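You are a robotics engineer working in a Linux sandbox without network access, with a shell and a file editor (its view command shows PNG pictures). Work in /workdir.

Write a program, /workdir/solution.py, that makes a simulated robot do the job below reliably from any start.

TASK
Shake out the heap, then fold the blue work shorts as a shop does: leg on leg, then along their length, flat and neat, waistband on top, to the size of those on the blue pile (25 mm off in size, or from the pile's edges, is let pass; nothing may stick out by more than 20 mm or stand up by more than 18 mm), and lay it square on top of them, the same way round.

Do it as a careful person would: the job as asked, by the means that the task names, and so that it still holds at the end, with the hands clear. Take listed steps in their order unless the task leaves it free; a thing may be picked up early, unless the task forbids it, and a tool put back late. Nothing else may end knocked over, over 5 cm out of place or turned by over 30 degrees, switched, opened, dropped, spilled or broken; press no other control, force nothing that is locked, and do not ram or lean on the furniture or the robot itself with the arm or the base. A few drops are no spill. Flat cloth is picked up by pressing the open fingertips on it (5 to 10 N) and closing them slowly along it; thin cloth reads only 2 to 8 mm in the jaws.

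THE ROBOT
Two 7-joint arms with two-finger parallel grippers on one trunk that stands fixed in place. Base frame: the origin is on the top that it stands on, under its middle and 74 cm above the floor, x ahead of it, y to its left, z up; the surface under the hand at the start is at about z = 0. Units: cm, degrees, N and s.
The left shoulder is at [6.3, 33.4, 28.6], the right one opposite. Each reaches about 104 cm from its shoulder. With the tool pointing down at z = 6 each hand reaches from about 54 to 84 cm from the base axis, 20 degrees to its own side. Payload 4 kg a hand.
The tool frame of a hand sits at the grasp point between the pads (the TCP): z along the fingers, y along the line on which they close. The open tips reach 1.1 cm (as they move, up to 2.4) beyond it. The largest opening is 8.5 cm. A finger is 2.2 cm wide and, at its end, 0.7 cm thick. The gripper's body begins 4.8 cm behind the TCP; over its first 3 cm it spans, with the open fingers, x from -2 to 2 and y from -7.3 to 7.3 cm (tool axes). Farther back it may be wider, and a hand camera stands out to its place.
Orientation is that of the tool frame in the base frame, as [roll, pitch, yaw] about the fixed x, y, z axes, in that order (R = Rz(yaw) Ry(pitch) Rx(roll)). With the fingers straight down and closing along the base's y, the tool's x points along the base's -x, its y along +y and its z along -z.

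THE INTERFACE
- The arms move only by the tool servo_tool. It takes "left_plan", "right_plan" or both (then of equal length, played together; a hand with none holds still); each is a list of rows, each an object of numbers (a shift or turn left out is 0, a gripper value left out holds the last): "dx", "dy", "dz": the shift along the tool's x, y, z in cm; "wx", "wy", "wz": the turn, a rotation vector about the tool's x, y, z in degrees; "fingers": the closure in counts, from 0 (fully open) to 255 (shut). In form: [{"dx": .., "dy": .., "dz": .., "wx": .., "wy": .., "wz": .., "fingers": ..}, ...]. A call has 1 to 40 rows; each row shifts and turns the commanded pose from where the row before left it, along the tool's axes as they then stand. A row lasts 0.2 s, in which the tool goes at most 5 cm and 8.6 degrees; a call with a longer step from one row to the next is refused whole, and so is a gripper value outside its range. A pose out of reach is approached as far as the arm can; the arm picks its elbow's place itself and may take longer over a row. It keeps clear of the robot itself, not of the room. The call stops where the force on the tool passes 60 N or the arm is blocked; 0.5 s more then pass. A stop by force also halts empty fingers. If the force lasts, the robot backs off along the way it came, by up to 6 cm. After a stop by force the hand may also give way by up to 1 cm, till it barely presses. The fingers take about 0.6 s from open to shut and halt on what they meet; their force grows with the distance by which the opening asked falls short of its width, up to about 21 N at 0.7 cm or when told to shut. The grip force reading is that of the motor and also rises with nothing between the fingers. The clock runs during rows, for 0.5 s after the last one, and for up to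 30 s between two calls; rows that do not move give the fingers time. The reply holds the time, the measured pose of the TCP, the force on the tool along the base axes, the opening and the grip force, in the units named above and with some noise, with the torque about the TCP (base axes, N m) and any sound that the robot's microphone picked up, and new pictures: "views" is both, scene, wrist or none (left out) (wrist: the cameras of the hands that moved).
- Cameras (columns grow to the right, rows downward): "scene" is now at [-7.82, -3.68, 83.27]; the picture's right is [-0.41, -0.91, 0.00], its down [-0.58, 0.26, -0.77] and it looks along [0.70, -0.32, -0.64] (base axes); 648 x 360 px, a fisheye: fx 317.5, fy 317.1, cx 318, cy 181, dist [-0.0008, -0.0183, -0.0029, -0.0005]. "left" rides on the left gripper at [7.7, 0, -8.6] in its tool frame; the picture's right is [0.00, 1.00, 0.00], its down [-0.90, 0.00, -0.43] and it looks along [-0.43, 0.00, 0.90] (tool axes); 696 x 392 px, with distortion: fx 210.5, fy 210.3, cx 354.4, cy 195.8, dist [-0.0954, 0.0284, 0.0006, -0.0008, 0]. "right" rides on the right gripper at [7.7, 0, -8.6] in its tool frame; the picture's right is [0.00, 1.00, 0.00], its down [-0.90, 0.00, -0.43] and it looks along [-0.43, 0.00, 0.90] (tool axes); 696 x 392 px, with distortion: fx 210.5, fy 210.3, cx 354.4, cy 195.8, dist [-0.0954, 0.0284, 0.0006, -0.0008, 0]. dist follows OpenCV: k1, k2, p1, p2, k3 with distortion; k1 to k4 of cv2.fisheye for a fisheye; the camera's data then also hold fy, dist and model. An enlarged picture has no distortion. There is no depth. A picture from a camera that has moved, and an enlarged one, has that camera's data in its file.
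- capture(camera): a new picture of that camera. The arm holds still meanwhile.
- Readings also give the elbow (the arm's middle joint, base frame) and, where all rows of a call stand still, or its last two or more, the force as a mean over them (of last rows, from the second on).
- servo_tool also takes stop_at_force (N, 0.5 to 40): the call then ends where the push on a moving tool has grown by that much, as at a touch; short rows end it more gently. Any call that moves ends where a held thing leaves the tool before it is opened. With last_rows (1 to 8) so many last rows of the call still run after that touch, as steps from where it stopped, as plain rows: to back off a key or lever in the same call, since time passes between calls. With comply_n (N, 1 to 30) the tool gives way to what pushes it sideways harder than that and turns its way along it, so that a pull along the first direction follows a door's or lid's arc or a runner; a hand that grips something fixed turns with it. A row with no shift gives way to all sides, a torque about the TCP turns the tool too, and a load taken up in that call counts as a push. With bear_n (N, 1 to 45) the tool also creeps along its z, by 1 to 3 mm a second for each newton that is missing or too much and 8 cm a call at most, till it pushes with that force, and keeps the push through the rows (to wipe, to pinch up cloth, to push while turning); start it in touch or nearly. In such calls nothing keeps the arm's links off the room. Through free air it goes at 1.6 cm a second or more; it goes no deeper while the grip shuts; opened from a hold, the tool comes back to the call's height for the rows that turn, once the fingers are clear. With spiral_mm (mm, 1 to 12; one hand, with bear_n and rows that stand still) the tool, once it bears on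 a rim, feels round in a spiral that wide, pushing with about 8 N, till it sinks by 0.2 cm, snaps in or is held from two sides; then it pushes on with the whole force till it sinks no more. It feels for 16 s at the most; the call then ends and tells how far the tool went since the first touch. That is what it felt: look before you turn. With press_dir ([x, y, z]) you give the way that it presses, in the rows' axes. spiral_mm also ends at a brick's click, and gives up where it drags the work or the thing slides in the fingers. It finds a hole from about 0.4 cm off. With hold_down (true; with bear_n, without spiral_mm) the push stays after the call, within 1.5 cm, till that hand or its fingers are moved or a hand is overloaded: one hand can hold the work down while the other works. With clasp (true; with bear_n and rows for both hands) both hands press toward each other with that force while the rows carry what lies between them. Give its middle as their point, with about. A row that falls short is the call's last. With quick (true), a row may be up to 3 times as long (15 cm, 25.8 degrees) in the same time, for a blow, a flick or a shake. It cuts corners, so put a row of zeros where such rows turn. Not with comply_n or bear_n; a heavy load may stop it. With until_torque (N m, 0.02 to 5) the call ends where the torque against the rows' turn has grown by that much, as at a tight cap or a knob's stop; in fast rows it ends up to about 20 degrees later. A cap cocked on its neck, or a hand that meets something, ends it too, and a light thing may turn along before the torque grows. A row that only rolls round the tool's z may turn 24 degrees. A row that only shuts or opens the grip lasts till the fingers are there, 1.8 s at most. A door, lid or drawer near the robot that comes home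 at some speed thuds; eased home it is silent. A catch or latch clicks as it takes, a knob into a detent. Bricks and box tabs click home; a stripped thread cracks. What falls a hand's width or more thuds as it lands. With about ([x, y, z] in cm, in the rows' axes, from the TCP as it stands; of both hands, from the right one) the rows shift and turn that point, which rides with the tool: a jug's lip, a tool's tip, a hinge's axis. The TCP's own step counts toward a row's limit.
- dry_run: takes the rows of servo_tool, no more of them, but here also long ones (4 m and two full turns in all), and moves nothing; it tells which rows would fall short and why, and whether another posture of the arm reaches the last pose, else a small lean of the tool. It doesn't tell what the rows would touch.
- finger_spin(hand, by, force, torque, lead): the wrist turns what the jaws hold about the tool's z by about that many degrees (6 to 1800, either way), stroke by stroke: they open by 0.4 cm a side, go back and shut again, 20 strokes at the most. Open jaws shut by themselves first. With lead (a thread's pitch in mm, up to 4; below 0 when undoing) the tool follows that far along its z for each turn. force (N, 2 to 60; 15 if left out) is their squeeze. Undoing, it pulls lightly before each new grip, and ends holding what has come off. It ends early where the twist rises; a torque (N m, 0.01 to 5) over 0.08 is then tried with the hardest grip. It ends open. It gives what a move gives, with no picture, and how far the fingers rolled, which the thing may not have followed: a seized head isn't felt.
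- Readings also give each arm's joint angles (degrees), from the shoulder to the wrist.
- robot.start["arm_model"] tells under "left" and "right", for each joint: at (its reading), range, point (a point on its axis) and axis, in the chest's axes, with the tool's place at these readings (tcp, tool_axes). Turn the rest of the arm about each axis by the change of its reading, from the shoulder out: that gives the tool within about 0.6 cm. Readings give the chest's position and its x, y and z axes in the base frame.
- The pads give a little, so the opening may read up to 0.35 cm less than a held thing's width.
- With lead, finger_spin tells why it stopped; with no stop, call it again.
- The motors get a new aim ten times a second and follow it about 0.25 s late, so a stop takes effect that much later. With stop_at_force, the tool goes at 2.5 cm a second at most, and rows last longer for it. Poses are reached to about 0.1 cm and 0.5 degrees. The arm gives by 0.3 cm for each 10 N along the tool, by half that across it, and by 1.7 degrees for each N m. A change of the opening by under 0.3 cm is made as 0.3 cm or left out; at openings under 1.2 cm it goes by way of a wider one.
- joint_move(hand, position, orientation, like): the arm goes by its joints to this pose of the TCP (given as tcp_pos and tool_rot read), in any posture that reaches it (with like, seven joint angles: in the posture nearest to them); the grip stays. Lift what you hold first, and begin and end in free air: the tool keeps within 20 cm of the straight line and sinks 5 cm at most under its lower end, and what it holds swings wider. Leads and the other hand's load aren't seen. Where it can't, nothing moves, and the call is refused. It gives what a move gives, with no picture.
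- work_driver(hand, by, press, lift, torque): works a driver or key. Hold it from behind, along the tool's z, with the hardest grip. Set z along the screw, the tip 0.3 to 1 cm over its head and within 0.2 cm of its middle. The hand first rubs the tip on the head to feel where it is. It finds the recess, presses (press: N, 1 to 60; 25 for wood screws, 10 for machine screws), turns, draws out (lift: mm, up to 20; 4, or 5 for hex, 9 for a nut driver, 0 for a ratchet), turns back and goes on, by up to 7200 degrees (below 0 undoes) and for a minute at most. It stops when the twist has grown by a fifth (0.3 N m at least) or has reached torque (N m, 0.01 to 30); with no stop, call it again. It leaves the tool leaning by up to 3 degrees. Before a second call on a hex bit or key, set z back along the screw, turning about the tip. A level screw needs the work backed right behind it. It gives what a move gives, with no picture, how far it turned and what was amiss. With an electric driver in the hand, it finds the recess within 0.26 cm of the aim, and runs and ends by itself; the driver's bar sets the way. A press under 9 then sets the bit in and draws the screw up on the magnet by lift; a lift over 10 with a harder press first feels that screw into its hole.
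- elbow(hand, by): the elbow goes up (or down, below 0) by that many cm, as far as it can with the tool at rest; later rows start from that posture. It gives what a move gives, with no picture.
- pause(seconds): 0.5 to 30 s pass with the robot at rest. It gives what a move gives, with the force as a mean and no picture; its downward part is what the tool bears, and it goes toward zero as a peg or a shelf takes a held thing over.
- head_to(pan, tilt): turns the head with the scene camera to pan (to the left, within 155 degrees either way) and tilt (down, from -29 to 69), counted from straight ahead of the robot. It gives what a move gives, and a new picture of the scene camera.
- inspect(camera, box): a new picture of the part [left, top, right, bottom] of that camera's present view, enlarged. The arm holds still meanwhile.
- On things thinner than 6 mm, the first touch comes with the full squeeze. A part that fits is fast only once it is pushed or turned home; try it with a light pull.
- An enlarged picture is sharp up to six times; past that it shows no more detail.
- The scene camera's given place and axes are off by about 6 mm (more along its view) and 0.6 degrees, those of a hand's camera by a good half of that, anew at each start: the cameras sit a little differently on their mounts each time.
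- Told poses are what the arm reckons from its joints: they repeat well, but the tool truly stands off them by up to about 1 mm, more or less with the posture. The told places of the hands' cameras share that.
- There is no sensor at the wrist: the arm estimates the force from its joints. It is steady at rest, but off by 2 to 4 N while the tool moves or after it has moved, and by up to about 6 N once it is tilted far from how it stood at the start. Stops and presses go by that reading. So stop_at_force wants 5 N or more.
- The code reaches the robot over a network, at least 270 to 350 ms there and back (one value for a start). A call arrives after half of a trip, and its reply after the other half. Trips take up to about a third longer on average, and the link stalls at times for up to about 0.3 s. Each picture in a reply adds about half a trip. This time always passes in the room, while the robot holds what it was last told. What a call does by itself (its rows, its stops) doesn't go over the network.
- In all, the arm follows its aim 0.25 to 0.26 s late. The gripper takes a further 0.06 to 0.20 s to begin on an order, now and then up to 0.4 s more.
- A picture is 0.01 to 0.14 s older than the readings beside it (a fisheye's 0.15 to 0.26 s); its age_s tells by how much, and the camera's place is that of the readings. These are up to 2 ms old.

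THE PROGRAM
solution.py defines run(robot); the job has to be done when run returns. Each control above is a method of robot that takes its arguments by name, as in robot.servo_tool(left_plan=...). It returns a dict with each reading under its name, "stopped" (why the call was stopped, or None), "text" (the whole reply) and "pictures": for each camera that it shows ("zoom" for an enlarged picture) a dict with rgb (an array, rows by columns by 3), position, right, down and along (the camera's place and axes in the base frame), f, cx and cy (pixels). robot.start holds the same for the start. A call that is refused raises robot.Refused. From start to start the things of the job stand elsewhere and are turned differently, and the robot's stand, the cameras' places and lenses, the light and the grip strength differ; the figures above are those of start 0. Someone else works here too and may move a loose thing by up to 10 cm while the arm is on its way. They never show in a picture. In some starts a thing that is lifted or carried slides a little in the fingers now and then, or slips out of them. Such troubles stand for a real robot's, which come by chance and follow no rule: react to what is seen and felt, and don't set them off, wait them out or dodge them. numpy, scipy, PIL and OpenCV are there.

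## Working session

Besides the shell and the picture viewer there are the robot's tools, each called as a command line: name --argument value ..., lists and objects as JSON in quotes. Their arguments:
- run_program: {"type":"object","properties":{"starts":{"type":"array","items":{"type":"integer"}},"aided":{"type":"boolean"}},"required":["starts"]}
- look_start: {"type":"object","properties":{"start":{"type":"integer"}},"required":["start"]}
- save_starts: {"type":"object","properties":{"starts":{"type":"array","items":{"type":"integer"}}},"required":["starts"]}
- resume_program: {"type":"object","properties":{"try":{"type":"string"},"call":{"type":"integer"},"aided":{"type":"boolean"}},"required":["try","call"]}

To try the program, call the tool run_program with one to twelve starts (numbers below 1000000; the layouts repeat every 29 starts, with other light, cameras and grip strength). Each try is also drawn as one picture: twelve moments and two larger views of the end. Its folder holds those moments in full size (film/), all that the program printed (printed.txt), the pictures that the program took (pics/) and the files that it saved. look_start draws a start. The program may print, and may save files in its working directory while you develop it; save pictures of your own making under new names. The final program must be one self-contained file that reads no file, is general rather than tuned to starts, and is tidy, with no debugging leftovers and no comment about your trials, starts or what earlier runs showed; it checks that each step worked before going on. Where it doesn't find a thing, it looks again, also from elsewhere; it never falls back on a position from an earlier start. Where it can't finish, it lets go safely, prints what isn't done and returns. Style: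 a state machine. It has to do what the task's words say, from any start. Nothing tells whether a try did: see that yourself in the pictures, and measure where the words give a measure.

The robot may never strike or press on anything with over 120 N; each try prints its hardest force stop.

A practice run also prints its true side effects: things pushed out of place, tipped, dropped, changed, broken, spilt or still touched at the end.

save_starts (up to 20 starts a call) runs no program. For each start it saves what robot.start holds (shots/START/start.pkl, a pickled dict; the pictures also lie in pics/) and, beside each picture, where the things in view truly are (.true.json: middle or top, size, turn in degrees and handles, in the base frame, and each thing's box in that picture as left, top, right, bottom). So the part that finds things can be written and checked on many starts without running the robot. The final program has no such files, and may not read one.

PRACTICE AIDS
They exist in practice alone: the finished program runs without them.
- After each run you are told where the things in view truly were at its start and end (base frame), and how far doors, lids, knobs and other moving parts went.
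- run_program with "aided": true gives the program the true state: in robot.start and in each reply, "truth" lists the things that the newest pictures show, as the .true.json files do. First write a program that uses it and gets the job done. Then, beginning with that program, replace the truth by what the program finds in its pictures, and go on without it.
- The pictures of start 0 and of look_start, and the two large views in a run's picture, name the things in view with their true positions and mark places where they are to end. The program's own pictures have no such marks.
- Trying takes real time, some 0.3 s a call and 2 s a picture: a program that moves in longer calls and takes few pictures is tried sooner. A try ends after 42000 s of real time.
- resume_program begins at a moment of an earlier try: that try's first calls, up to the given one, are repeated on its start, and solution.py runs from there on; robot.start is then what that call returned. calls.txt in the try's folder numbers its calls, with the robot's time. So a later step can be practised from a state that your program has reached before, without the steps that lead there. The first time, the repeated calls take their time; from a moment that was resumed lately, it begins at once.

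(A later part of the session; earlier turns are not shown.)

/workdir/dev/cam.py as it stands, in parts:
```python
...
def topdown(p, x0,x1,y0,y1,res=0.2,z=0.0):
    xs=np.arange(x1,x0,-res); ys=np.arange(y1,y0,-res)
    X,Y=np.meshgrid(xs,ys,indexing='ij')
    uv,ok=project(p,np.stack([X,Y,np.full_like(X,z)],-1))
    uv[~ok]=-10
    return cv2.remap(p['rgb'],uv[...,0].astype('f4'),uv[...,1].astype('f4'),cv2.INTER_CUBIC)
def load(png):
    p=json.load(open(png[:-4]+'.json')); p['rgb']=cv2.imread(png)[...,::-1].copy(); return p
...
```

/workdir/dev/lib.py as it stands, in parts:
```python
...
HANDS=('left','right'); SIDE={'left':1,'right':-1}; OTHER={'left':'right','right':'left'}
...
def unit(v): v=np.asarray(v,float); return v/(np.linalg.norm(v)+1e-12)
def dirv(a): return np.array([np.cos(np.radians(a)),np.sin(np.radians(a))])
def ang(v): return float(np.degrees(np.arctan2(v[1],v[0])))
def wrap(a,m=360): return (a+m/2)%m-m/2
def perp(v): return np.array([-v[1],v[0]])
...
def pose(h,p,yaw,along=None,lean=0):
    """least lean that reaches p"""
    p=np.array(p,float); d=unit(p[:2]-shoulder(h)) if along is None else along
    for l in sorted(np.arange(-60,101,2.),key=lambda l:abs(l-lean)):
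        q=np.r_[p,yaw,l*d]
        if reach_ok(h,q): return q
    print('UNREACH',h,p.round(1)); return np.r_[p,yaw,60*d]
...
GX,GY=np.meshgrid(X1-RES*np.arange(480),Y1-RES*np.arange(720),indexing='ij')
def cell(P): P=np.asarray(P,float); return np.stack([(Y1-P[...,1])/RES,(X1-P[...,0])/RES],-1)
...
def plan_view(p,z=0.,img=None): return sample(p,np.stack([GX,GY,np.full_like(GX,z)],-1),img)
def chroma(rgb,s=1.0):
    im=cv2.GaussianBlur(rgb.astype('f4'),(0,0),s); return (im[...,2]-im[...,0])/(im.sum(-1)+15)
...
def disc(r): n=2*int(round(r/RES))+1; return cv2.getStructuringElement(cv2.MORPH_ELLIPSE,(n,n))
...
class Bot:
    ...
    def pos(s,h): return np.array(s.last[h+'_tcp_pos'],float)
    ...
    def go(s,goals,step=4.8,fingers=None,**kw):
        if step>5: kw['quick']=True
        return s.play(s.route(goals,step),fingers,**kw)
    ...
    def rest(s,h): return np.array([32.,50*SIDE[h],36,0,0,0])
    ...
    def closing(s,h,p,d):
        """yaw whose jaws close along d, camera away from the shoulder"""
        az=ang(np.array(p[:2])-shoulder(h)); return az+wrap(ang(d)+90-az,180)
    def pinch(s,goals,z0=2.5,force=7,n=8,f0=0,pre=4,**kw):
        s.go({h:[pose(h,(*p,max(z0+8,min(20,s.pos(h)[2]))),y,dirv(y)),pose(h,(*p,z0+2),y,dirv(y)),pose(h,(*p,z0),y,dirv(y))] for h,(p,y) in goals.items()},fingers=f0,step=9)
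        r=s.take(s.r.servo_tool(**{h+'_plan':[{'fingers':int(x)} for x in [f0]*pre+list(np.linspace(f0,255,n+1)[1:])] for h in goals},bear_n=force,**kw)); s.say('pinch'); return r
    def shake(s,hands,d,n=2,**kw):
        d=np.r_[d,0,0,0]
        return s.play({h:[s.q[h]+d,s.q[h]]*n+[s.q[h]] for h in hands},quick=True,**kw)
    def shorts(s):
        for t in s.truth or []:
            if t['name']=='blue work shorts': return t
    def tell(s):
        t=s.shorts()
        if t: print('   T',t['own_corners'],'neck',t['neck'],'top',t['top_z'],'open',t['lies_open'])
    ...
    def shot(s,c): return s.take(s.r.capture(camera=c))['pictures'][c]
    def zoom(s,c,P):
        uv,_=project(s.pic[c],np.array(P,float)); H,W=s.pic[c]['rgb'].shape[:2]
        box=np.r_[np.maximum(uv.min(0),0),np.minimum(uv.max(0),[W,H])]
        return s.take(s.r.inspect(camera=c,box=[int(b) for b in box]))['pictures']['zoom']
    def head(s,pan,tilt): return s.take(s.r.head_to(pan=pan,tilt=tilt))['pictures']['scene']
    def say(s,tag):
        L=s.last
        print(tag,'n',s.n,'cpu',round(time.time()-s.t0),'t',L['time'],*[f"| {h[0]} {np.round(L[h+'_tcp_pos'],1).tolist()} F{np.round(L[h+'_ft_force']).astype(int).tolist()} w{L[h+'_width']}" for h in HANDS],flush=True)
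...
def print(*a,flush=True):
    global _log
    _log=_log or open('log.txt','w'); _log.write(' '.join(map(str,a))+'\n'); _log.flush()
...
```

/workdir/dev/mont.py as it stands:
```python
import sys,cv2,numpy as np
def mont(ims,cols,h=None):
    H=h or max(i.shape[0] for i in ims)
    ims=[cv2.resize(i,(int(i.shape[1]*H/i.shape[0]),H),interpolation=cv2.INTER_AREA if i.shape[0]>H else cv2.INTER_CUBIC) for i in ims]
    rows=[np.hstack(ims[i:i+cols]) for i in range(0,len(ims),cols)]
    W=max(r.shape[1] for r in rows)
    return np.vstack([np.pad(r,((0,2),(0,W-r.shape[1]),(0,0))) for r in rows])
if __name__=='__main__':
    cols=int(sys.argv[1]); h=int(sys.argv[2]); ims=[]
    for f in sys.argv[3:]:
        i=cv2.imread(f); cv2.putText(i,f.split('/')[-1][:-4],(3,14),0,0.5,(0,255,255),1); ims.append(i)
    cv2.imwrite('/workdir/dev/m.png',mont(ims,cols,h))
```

View /workdir/dev/m.png

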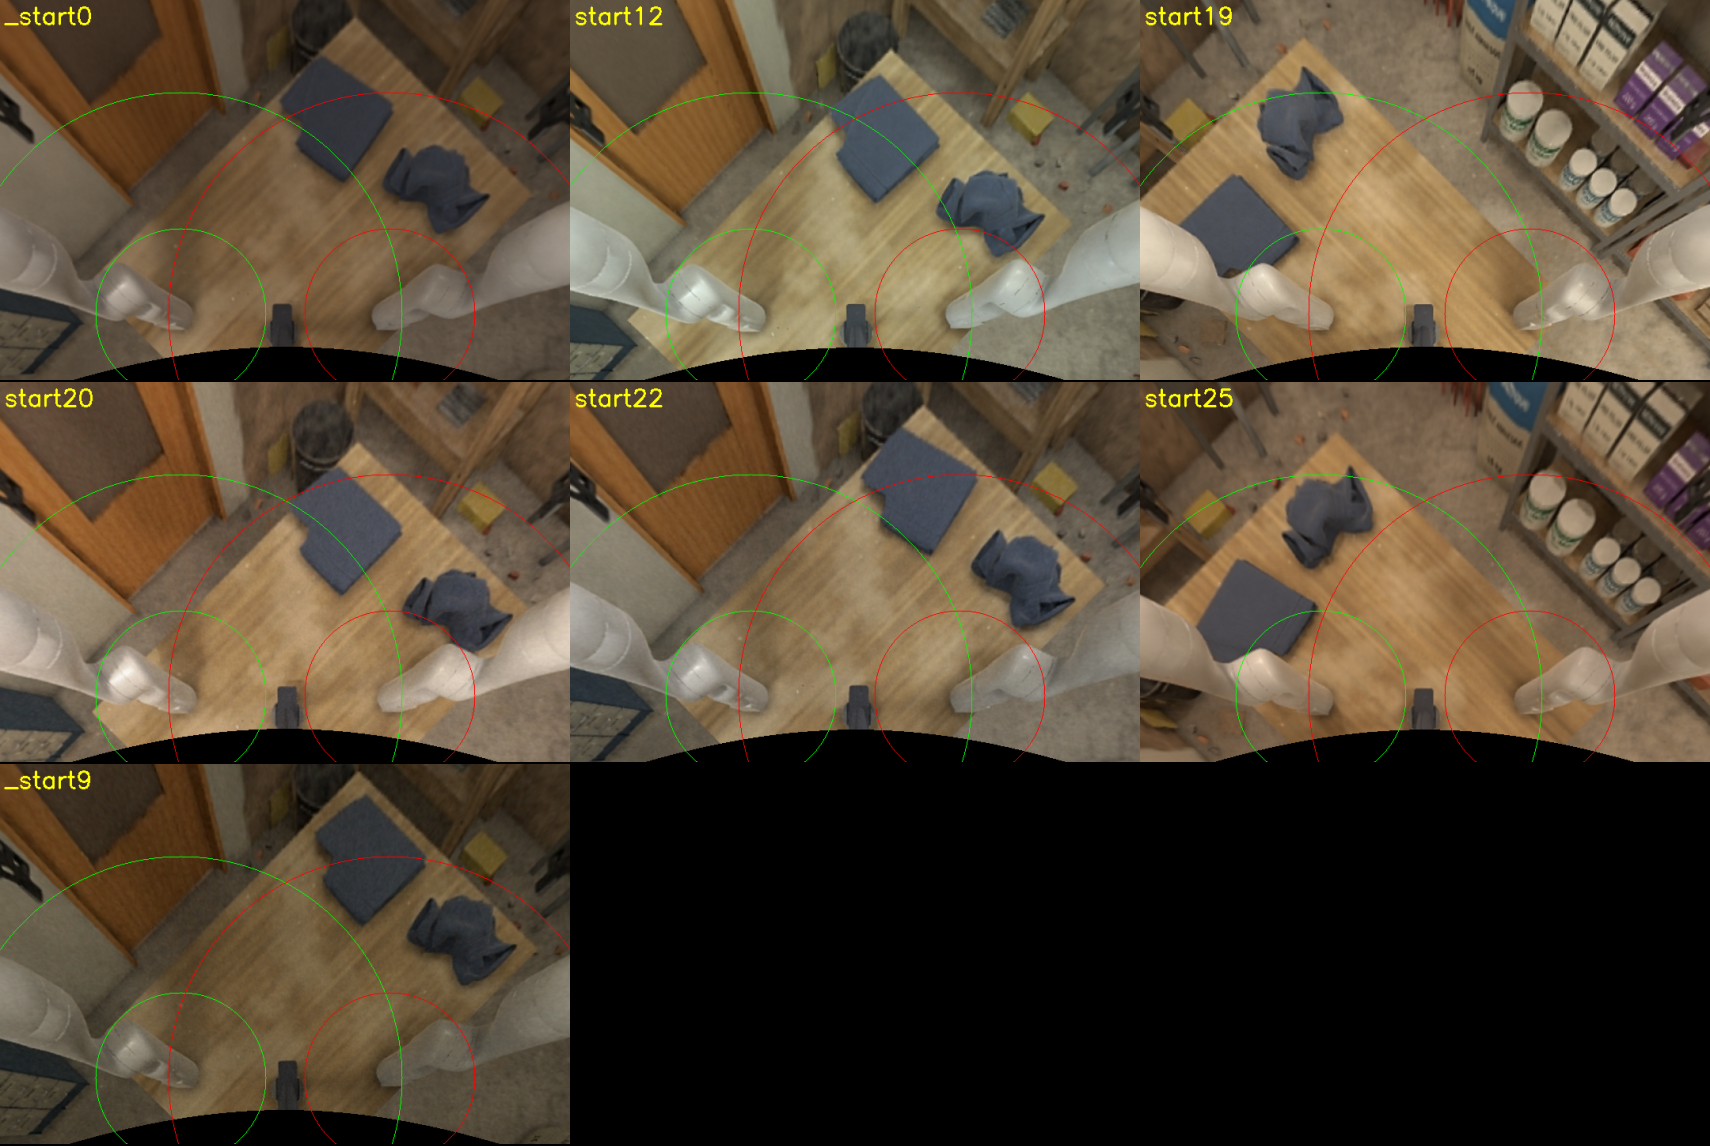

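```bash
cd /workdir; cat >> dev/lib.py <<'E'
def snap(b,tag,box=((12,42,0),(12,-42,0),(88,42,0),(88,-42,0)),z=0.5):
    if 'scene' not in b.pic: b.shot('scene')
    p=b.zoom('scene',box); im=plan_view(p,z)[0]
    im=np.clip(im*(120/np.median(im[150:300,250:450])),0,255).astype('u1')
    t=b.shorts()
    if t:
        for i,c in enumerate(t['own_corners']+[t['neck']]): cv2.circle(im,tuple(cell(c[:2]).astype(int)),2,(255,0,0) if i<2 else (255,255,0),1)
    cv2.imwrite(f'{tag}.png',im[60:400,170:550,::-1]); b.say(tag); b.tell(); return p
def corner(b,i): return np.array(b.shorts()['own_corners'][i][:2])
def both(b,mid,z,w,a=90,yaw=None):
    return {h:pose(h,(*(np.array(mid)+SIDE[h]*w/2*dirv(a)),z),b.q[h][3] if yaw is None else yaw[h]) for h in HANDS}
def seq(*L): return {h:[g[h] for g in L] for h in L[0]}
def taut(b,mid,z,w0,w1,a=90,f=6):
    b.go(both(b,mid,z,w1,a),step=1,stop_at_force=f); w=np.linalg.norm(b.pos('left')-b.pos('right')); b.say('taut %.1f'%w); return w
def letgo(b,hs=HANDS,f=0):
    b.go({h:[b.q[h]+[0,0,0.3,0,0,0]]*3+[b.q[h]+[0,0,4,0,0,0],b.q[h]+[0,0,14,0,0,0],np.r_[b.rest(h)[:3],0,0,0]] for h in hs},fingers=f,step=9)
E
cat > dev/e4.py <<'E'
def run(robot):
    b=Bot(robot); b.shot('scene'); b.tell()
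    C=np.array(b.shorts()['centre'][:2])
    W,H=corner(b,2),corner(b,1); W=W+2.5*unit(C-W); H=H+2.5*unit(C-H)
    b.pinch({'right':(W,10),'left':(H,-38)},f0=40,n=6)
    b.go(seq({h:pose(h,(*b.pos(h)[:2],25),b.q[h][3]) for h in HANDS},both(b,(50,-5),66,36,yaw={'right':70,'left':-20})),step=8)
    w=taut(b,(50,-5),66,36,60)-1.5
    b.go(both(b,(50,-5),66,w)); b.shake(HANDS,(0,0,-10),2); b.head(0,35); b.zoom('scene',[(50,35,70),(50,-45,70),(50,35,0),(50,-45,0)]); b.tell(); b.head(0,52)
    b.go(seq(both(b,(72,-5),58,w),both(b,(45,-5),20,w),both(b,(24,-5),5,w)),step=6)
    letgo(b); snap(b,'b1')
    t=b.shorts(); C=np.array(t['centre'][:2]); A,B=corner(b,3),corner(b,2); d=unit(A-B); n=perp(d)*np.sign(perp(d)@(C-A))
    A=A-2*d+2.5*n; B=B+2*d+2.5*n
    g={'left':(A,b.closing('left',A,n)),'right':(B,b.closing('right',B,n))}; print(g)
    b.pinch(g,f0=40,n=6,views='wrist')
    turn=wrap(90-ang(d)); yaw={h:b.q[h][3]+turn for h in HANDS}
    b.go(seq({h:pose(h,(*b.pos(h)[:2],20),b.q[h][3]) for h in HANDS},both(b,(48,-5),60,27,yaw=yaw)),step=8)
    w=taut(b,(48,-5),60,27,45)-1
    b.go(both(b,(48,-5),60,w)); b.shake(HANDS,(0,0,-10),2); b.head(0,35); b.zoom('scene',[(50,35,70),(50,-45,70),(50,35,0),(50,-45,0)]); b.tell(); b.head(0,52)
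    b.go(seq(both(b,(74,-8),52,w),both(b,(45,-8),18,w),both(b,(22,-8),3.5,w)),step=6)
    letgo(b); snap(b,'b2')
E
cat dev/lib.py dev/e4.py > solution.py
```

```text
(no output)
```

resume_program --try "009_start14" --call 27 --aided true

```text
start 14: the program ran to its end; ended at 163 s after 25 calls; force stops 0; side effects: none; picture: runs/011_start14/film.png
truly, at the start (base frame, cm): blue work shorts middle [66.6, -17.3, 3.2], its own corners (two of the hem, then the upper outer ends) [[63.2, -12.0, 0.1], [61.7, -23.0, 0.1], [59.0, -24.0, 2.6], [59.2, -10.4, 0.5]], the middle of its top edge [63.2, -25.1, 4.5], 20% lying open; folded blue work shorts middle [54.0, 23.3, 2.4], turned 102.0 degrees; folded blue work shorts middle [55.6, 23.0, 0.8], turned 100.0 degrees
truly, at the end (base frame, cm): blue work shorts middle [40.3, -7.4, 1.2], its own corners (two of the hem, then the upper outer ends) [[65.1, 13.1, 3.8], [62.6, -21.1, 0.9], [18.1, -23.1, 3.0], [20.7, 10.1, 3.6]], the middle of its top edge [19.9, -6.6, 0.8], 74% lying open
```

```bash
cd /workdir; R=$(ls -d runs/* | tail -1); cat $R/log.txt; Z=($(ls $R/pics/*zoom.png)); python3 dev/mont.py 4 480 ${Z[@]}; echo ${Z[@]}
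```

```text
   T [[33.7, 32.6, 0.1], [64.6, -12.6, 0.6], [26.7, -29.8, 0.4], [43.2, -1.6, 0.1]] neck [35.9, -15.6, 0.1] top 6.2 open 0.58
pinch n 3 cpu 50 t 94.1 | l [62.5, -11.8, 2.7] F[1, -1, 7] w0.8 | r [27.8, -27.3, 3.0] F[2, 1, 7] w0.76
STOP stopped in row 5 (left hand): the force on the tool changed by as much as was asked; the commanded pose now li
taut 42.1 n 5 cpu 124 t 101.1 | l [50.0, 16.0, 65.7] F[1, -1, 0] w0.44 | r [50.2, -26.1, 65.8] F[2, 2, -2] w0.48
   T [[48.1, -2.0, 8.2], [51.9, 14.8, 65.6], [50.9, -26.3, 64.2], [53.1, -30.7, 32.6]] neck [54.6, -27.7, 50.2] top 67.7 open 0.15
b1 n 13 cpu 271 t 117.9 | l [32.0, 49.9, 36.1] F[-1, 0, 0] w8.52 | r [32.2, -50.1, 35.8] F[2, 0, 0] w8.52
   T [[73.6, 1.6, 2.3], [25.2, 18.0, 2.1], [20.6, -26.9, 2.2], [52.0, -32.0, 0.5]] neck [35.2, -29.2, 0.2] top 6.6 open 0.74
{'left': (array([ 50.42666841, -29.21169806]), -9.225441781919692), 'right': (array([ 22.9749291 , -24.75297607]), -9.225441781919713)}
short left [ 50.4 -29.2   2.5  -9.2  17.8  -2.9] [ 50.42 -29.12   4.24] [52.6, 73.9, -31.4, 34.0, 47.7, 68.8, -65.9]
short right [ 23.  -24.8   2.5  -9.2 -15.8   2.6] [ 23.25 -24.95   5.31] [-137.5, -33.0, -137.1, 139.4, -40.8, 38.7, 26.4]
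pinch n 15 cpu 420 t 135.6 | l [51.1, -29.3, 2.8] F[0, 2, 8] w0.92 | r [22.5, -24.9, 2.9] F[2, -2, 7] w0.68
STOP stopped in row 4 (left hand): the force on the tool changed by as much as was asked; the commanded pose now li
taut 31.4 n 17 cpu 517 t 143.2 | l [48.4, 10.6, 59.8] F[0, -1, -1] w0.4 | r [48.2, -20.8, 59.8] F[0, -1, -2] w0.44
   T [[47.2, 15.3, 14.1], [47.6, -16.5, 13.9], [50.2, -21.7, 59.4], [50.1, 10.4, 58.3]] neck [51.4, -6.3, 58.2] top 61.0 open 0.12
b2 n 25 cpu 683 t 161.9 | l [32.1, 49.8, 36.2] F[1, 1, 0] w8.52 | r [32.3, -50.0, 35.9] F[0, -2, -1] w8.52
   T [[65.1, 13.1, 3.8], [62.6, -21.1, 0.9], [18.1, -23.1, 3.0], [20.7, 10.1, 3.6]] neck [19.9, -6.6, 0.8] top 5.7 open 0.74
runs/011_start14/pics/039_zoom.png runs/011_start14/pics/051_zoom.png runs/011_start14/pics/056_zoom.png runs/011_start14/pics/067_zoom.png runs/011_start14/pics/072_zoom.png
```

View /workdir/dev/m.png

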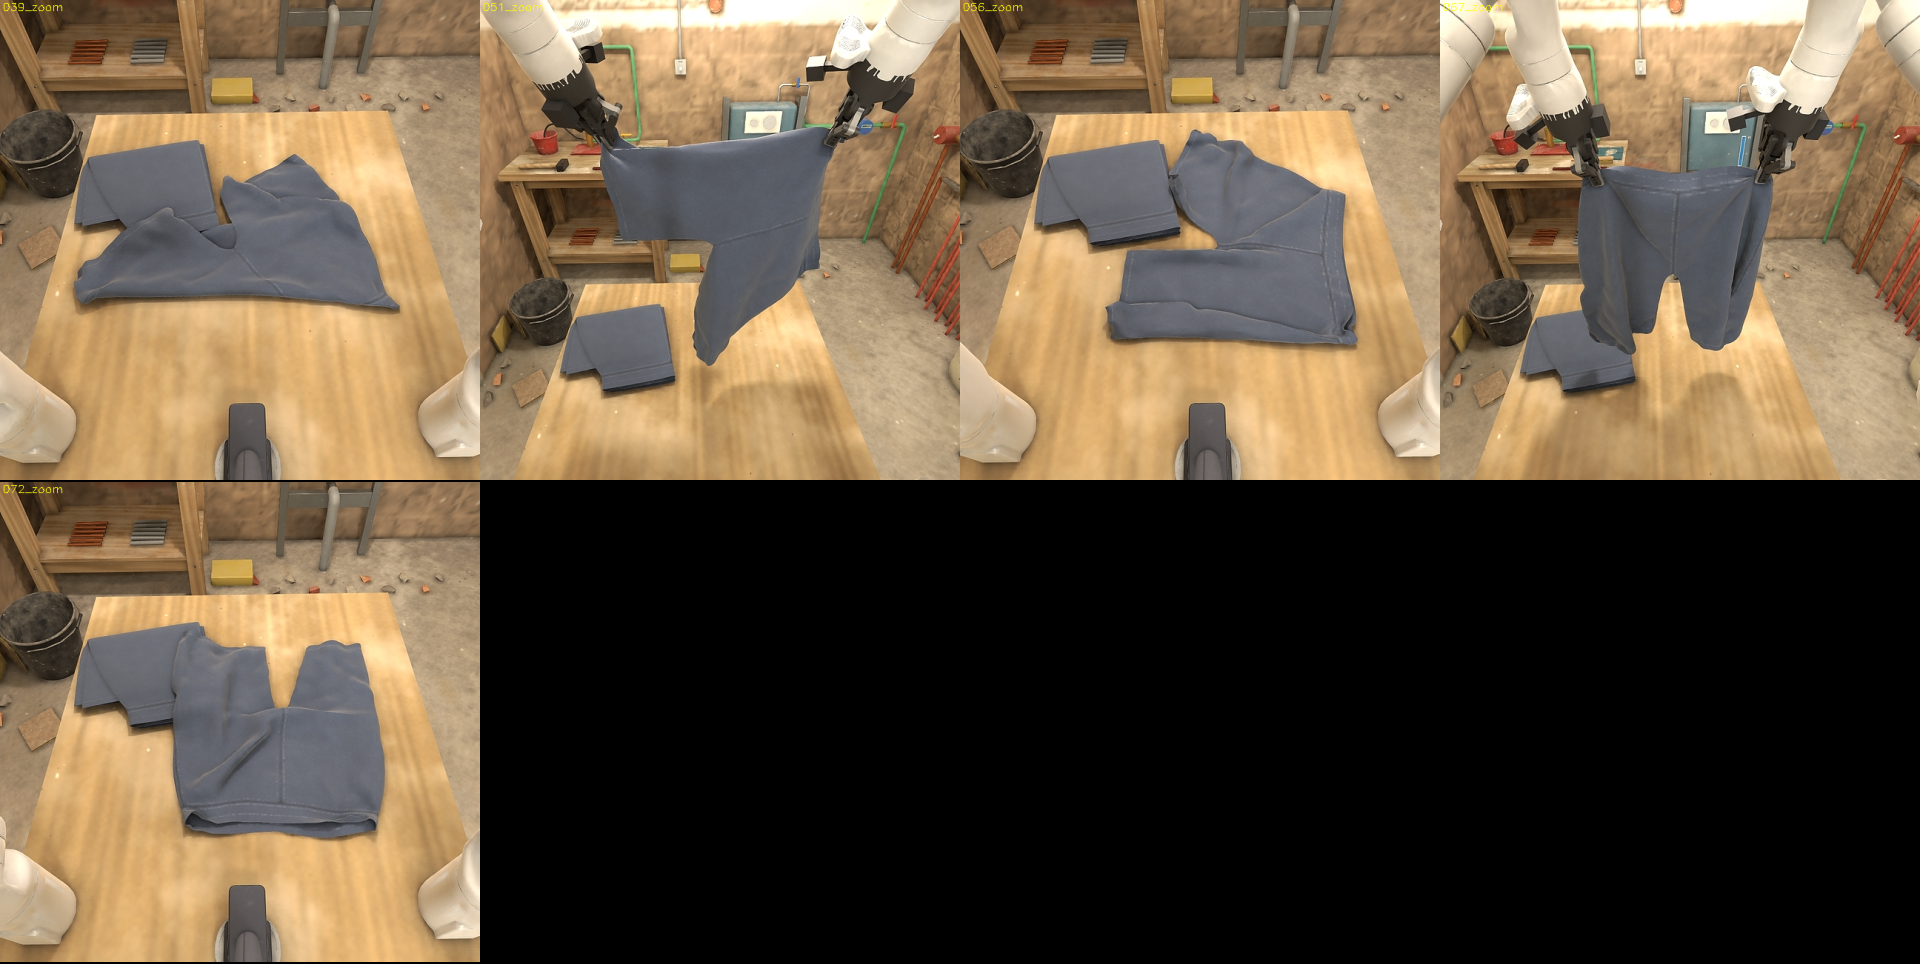

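```bash
cd /workdir; cat > dev/grid.py <<'E'
import sys; sys.path.insert(0,'/workdir/dev')
from cam import *; from mont import mont
# usage: grid.py x0 x1 y0 y1 res z files...
x0,x1,y0,y1,res,z=map(float,sys.argv[1:7]); ims=[]
for f in sys.argv[7:]:
    im=topdown(load(f),x0,x1,y0,y1,res,z); im=np.clip(im*(125/np.median(im[im>5])),0,255).astype('u1')[...,::-1].copy()
    for x in range(int(np.ceil(x0/10))*10,int(x1),10):
        for y in range(int(np.ceil(y0/10))*10,int(y1),10):
            c=(int((y1-y)/res),int((x1-x)/res)); cv2.drawMarker(im,c,(0,255,0),0,5)
            if y==int(np.ceil(y0/10))*10: cv2.putText(im,str(x),(im.shape[1]-22,c[1]),0,0.4,(0,255,255),1)
            if x==int(np.ceil(x0/10))*10: cv2.putText(im,str(y),(c[0],im.shape[0]-3),0,0.4,(0,255,255),1)
    ims.append(im)
cv2.imwrite('/workdir/dev/m.png',mont(ims,min(len(ims),max(1,int(2000/ims[0].shape[1])))))
E
python3 dev/grid.py 10 80 -40 42 0.1 0.8 runs/011_start14/pics/056_zoom.png runs/011_start14/pics/072_zoom.png; cat runs/011_start14/calls.txt | tail -27 | tr '\n' ';'
```

```text
26 85.1 s servo_tool;27 85.4 s inspect;28 85.9 s capture;29 90.0 s servo_tool;30 94.1 s servo_tool;31 98.5 s servo_tool;32 101.1 s servo_tool;33 102.2 s servo_tool;34 106.3 s servo_tool;35 107.8 s head_to;36 108.3 s inspect;37 110.0 s head_to;38 114.5 s servo_tool;39 117.9 s servo_tool;40 118.2 s inspect;41 125.0 s servo_tool;42 135.6 s servo_tool;43 141.0 s servo_tool;44 143.2 s servo_tool;45 144.2 s servo_tool;46 147.9 s servo_tool;47 149.4 s head_to;48 149.8 s inspect;49 151.5 s head_to;50 156.3 s servo_tool;51 161.9 s servo_tool;52 162.2 s inspect;
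```

View /workdir/dev/m.png

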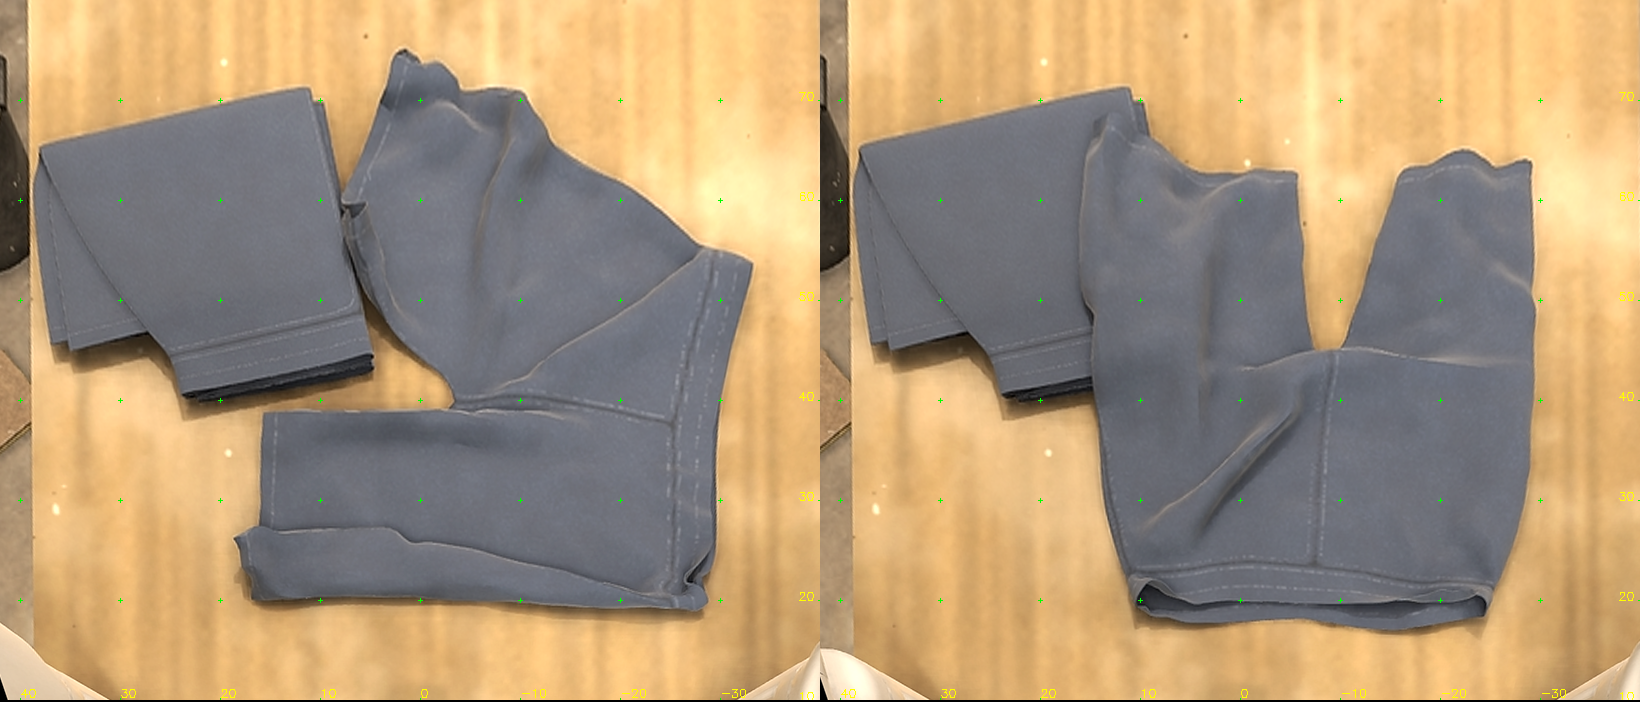

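```bash
cd /workdir; cat > dev/see.py <<'E'
from scipy.optimize import minimize
from scipy.ndimage import map_coordinates
PILE=np.array([(-15.1,-13.2),(11.7,-13.3),(13.5,6.1),(5.7,6.1),(3.7,9.1),(3.7,13.1),(-15.1,13.1)])
def placed(shape,c,a): return np.asarray(c)+np.asarray(shape)[...,:1]*dirv(a)+np.asarray(shape)[...,1:]*dirv(a+90)
def cloth_tone(p):
    ch,ok=plan_view(p,0.,chroma(p['rgb'],1.5))
    area=ok&(GX>18)&(np.hypot(GX,GY)<88)
    best=None
    wood=np.median(ch[ok&(np.hypot(GX-26,GY)<12)])
    m=cv2.morphologyEx((area&(ch>wood+0.17)&(ch<wood+0.33)).astype('u1'),cv2.MORPH_OPEN,disc(6))>0
    return float(np.percentile(ch[m],60)),float(wood)
def find_table(p,c0):
    ch,ok=plan_view(p,0.,chroma(p['rgb']))
    top=(ch<c0-0.165)|((ch>c0-0.04)&(ch<c0+0.08)); floor=(ch>c0-0.155)&(ch<c0-0.1)
    top=cv2.morphologyEx(cv2.morphologyEx(top.astype('u1'),cv2.MORPH_CLOSE,disc(1)),cv2.MORPH_OPEN,disc(2))>0
    w=np.where(top,1.,np.where(floor,-3.,-0.3))*(ok&(GX>8))
    w=w[::4,::4].ravel(); P=np.stack([GX[::4,::4].ravel(),GY[::4,::4].ravel()],-1); best=None
    for a in np.arange(-70,70.1,1):
        uv=np.stack([P@dirv(a),P@dirv(a+90)],-1)
        H=np.histogram2d(uv[:,0],uv[:,1],[np.arange(-40,141),np.arange(-100,101)],weights=w)[0].cumsum(0).cumsum(1)[80:]
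        l=(H[:,115:]).argmax(1)+115; r=H[:,:85].argmin(1); i=np.arange(len(H)); s=H[i,l]-H[i,r]; k=s.argmax()
        if best is None or s[k]>best[0]: best=(s[k],a,k+41.,r[k]-99.,l[k]-99.)
    _,a,far,r,l=best
    return placed([(-30,r),(far,r),(far,l),(-30,l)],(0,0),a),best[1:]
E
cat > dev/t2.py <<'E'
exec(open('/workdir/dev/lib.py').read()); exec(open('/workdir/dev/see.py').read())
import sys,glob,builtins,json; sys.path.insert(0,'/workdir/dev'); import cam; from mont import mont
ims=[]; out={}
for d in sorted(glob.glob('/workdir/runs/010*')+glob.glob('/workdir/runs/008*')):
    f=sorted(glob.glob(d+'/pics/*_scene.png'))[-1]; p=cam.load(f); im=plan_view(p)[0].copy()
    c0,wood=cloth_tone(p); T,par=find_table(p,c0); st=int(d.split('start')[-1]); builtins.print(st,round(c0,3),round(wood,3),par); out[st]=T
    cv2.polylines(im,[cell(T).astype('i4')],True,(0,255,0),2)
    cv2.putText(im,d[-7:],(5,30),0,1,(255,255,0),2); ims.append(im[...,::-1])
cv2.imwrite('/workdir/dev/m.png',mont(ims,5,240)); pickle.dump(out,open('/workdir/dev/tables.pkl','wb'))
E
python3 dev/t2.py
```

```text
1 0.055 -0.18 (np.float64(0.0), np.float64(75.0), np.float64(-40.0), np.float64(42.0))
13 0.072 -0.161 (np.float64(36.0), np.float64(138.0), np.float64(-52.0), np.float64(24.0))
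14 0.024 -0.194 (np.float64(0.0), np.float64(85.0), np.float64(-40.0), np.float64(41.0))
17 -0.019 -0.238 (np.float64(34.0), np.float64(138.0), np.float64(-54.0), np.float64(24.0))
2 0.024 -0.193 (np.float64(0.0), np.float64(80.0), np.float64(-39.0), np.float64(42.0))
3 0.038 -0.189 (np.float64(34.0), np.float64(138.0), np.float64(-53.0), np.float64(25.0))
4 0.056 -0.169 (np.float64(36.0), np.float64(138.0), np.float64(-55.0), np.float64(23.0))
6 0.042 -0.182 (np.float64(35.0), np.float64(138.0), np.float64(-53.0), np.float64(24.0))
0 0.046 -0.187 (np.float64(39.0), np.float64(139.0), np.float64(-89.0), np.float64(16.0))
12 0.088 -0.13 (np.float64(46.0), np.float64(138.0), np.float64(-73.0), np.float64(16.0))
19 0.039 -0.201 (np.float64(45.0), np.float64(95.0), np.float64(-39.0), np.float64(30.0))
20 0.047 -0.167 (np.float64(43.0), np.float64(139.0), np.float64(-77.0), np.float64(16.0))
22 0.073 -0.152 (np.float64(12.0), np.float64(117.0), np.float64(-70.0), np.float64(44.0))
25 0.008 -0.225 (np.float64(45.0), np.float64(84.0), np.float64(-44.0), np.float64(32.0))
9 0.04 -0.19 (np.float64(-28.0), np.float64(134.0), np.float64(-27.0), np.float64(53.0))
```

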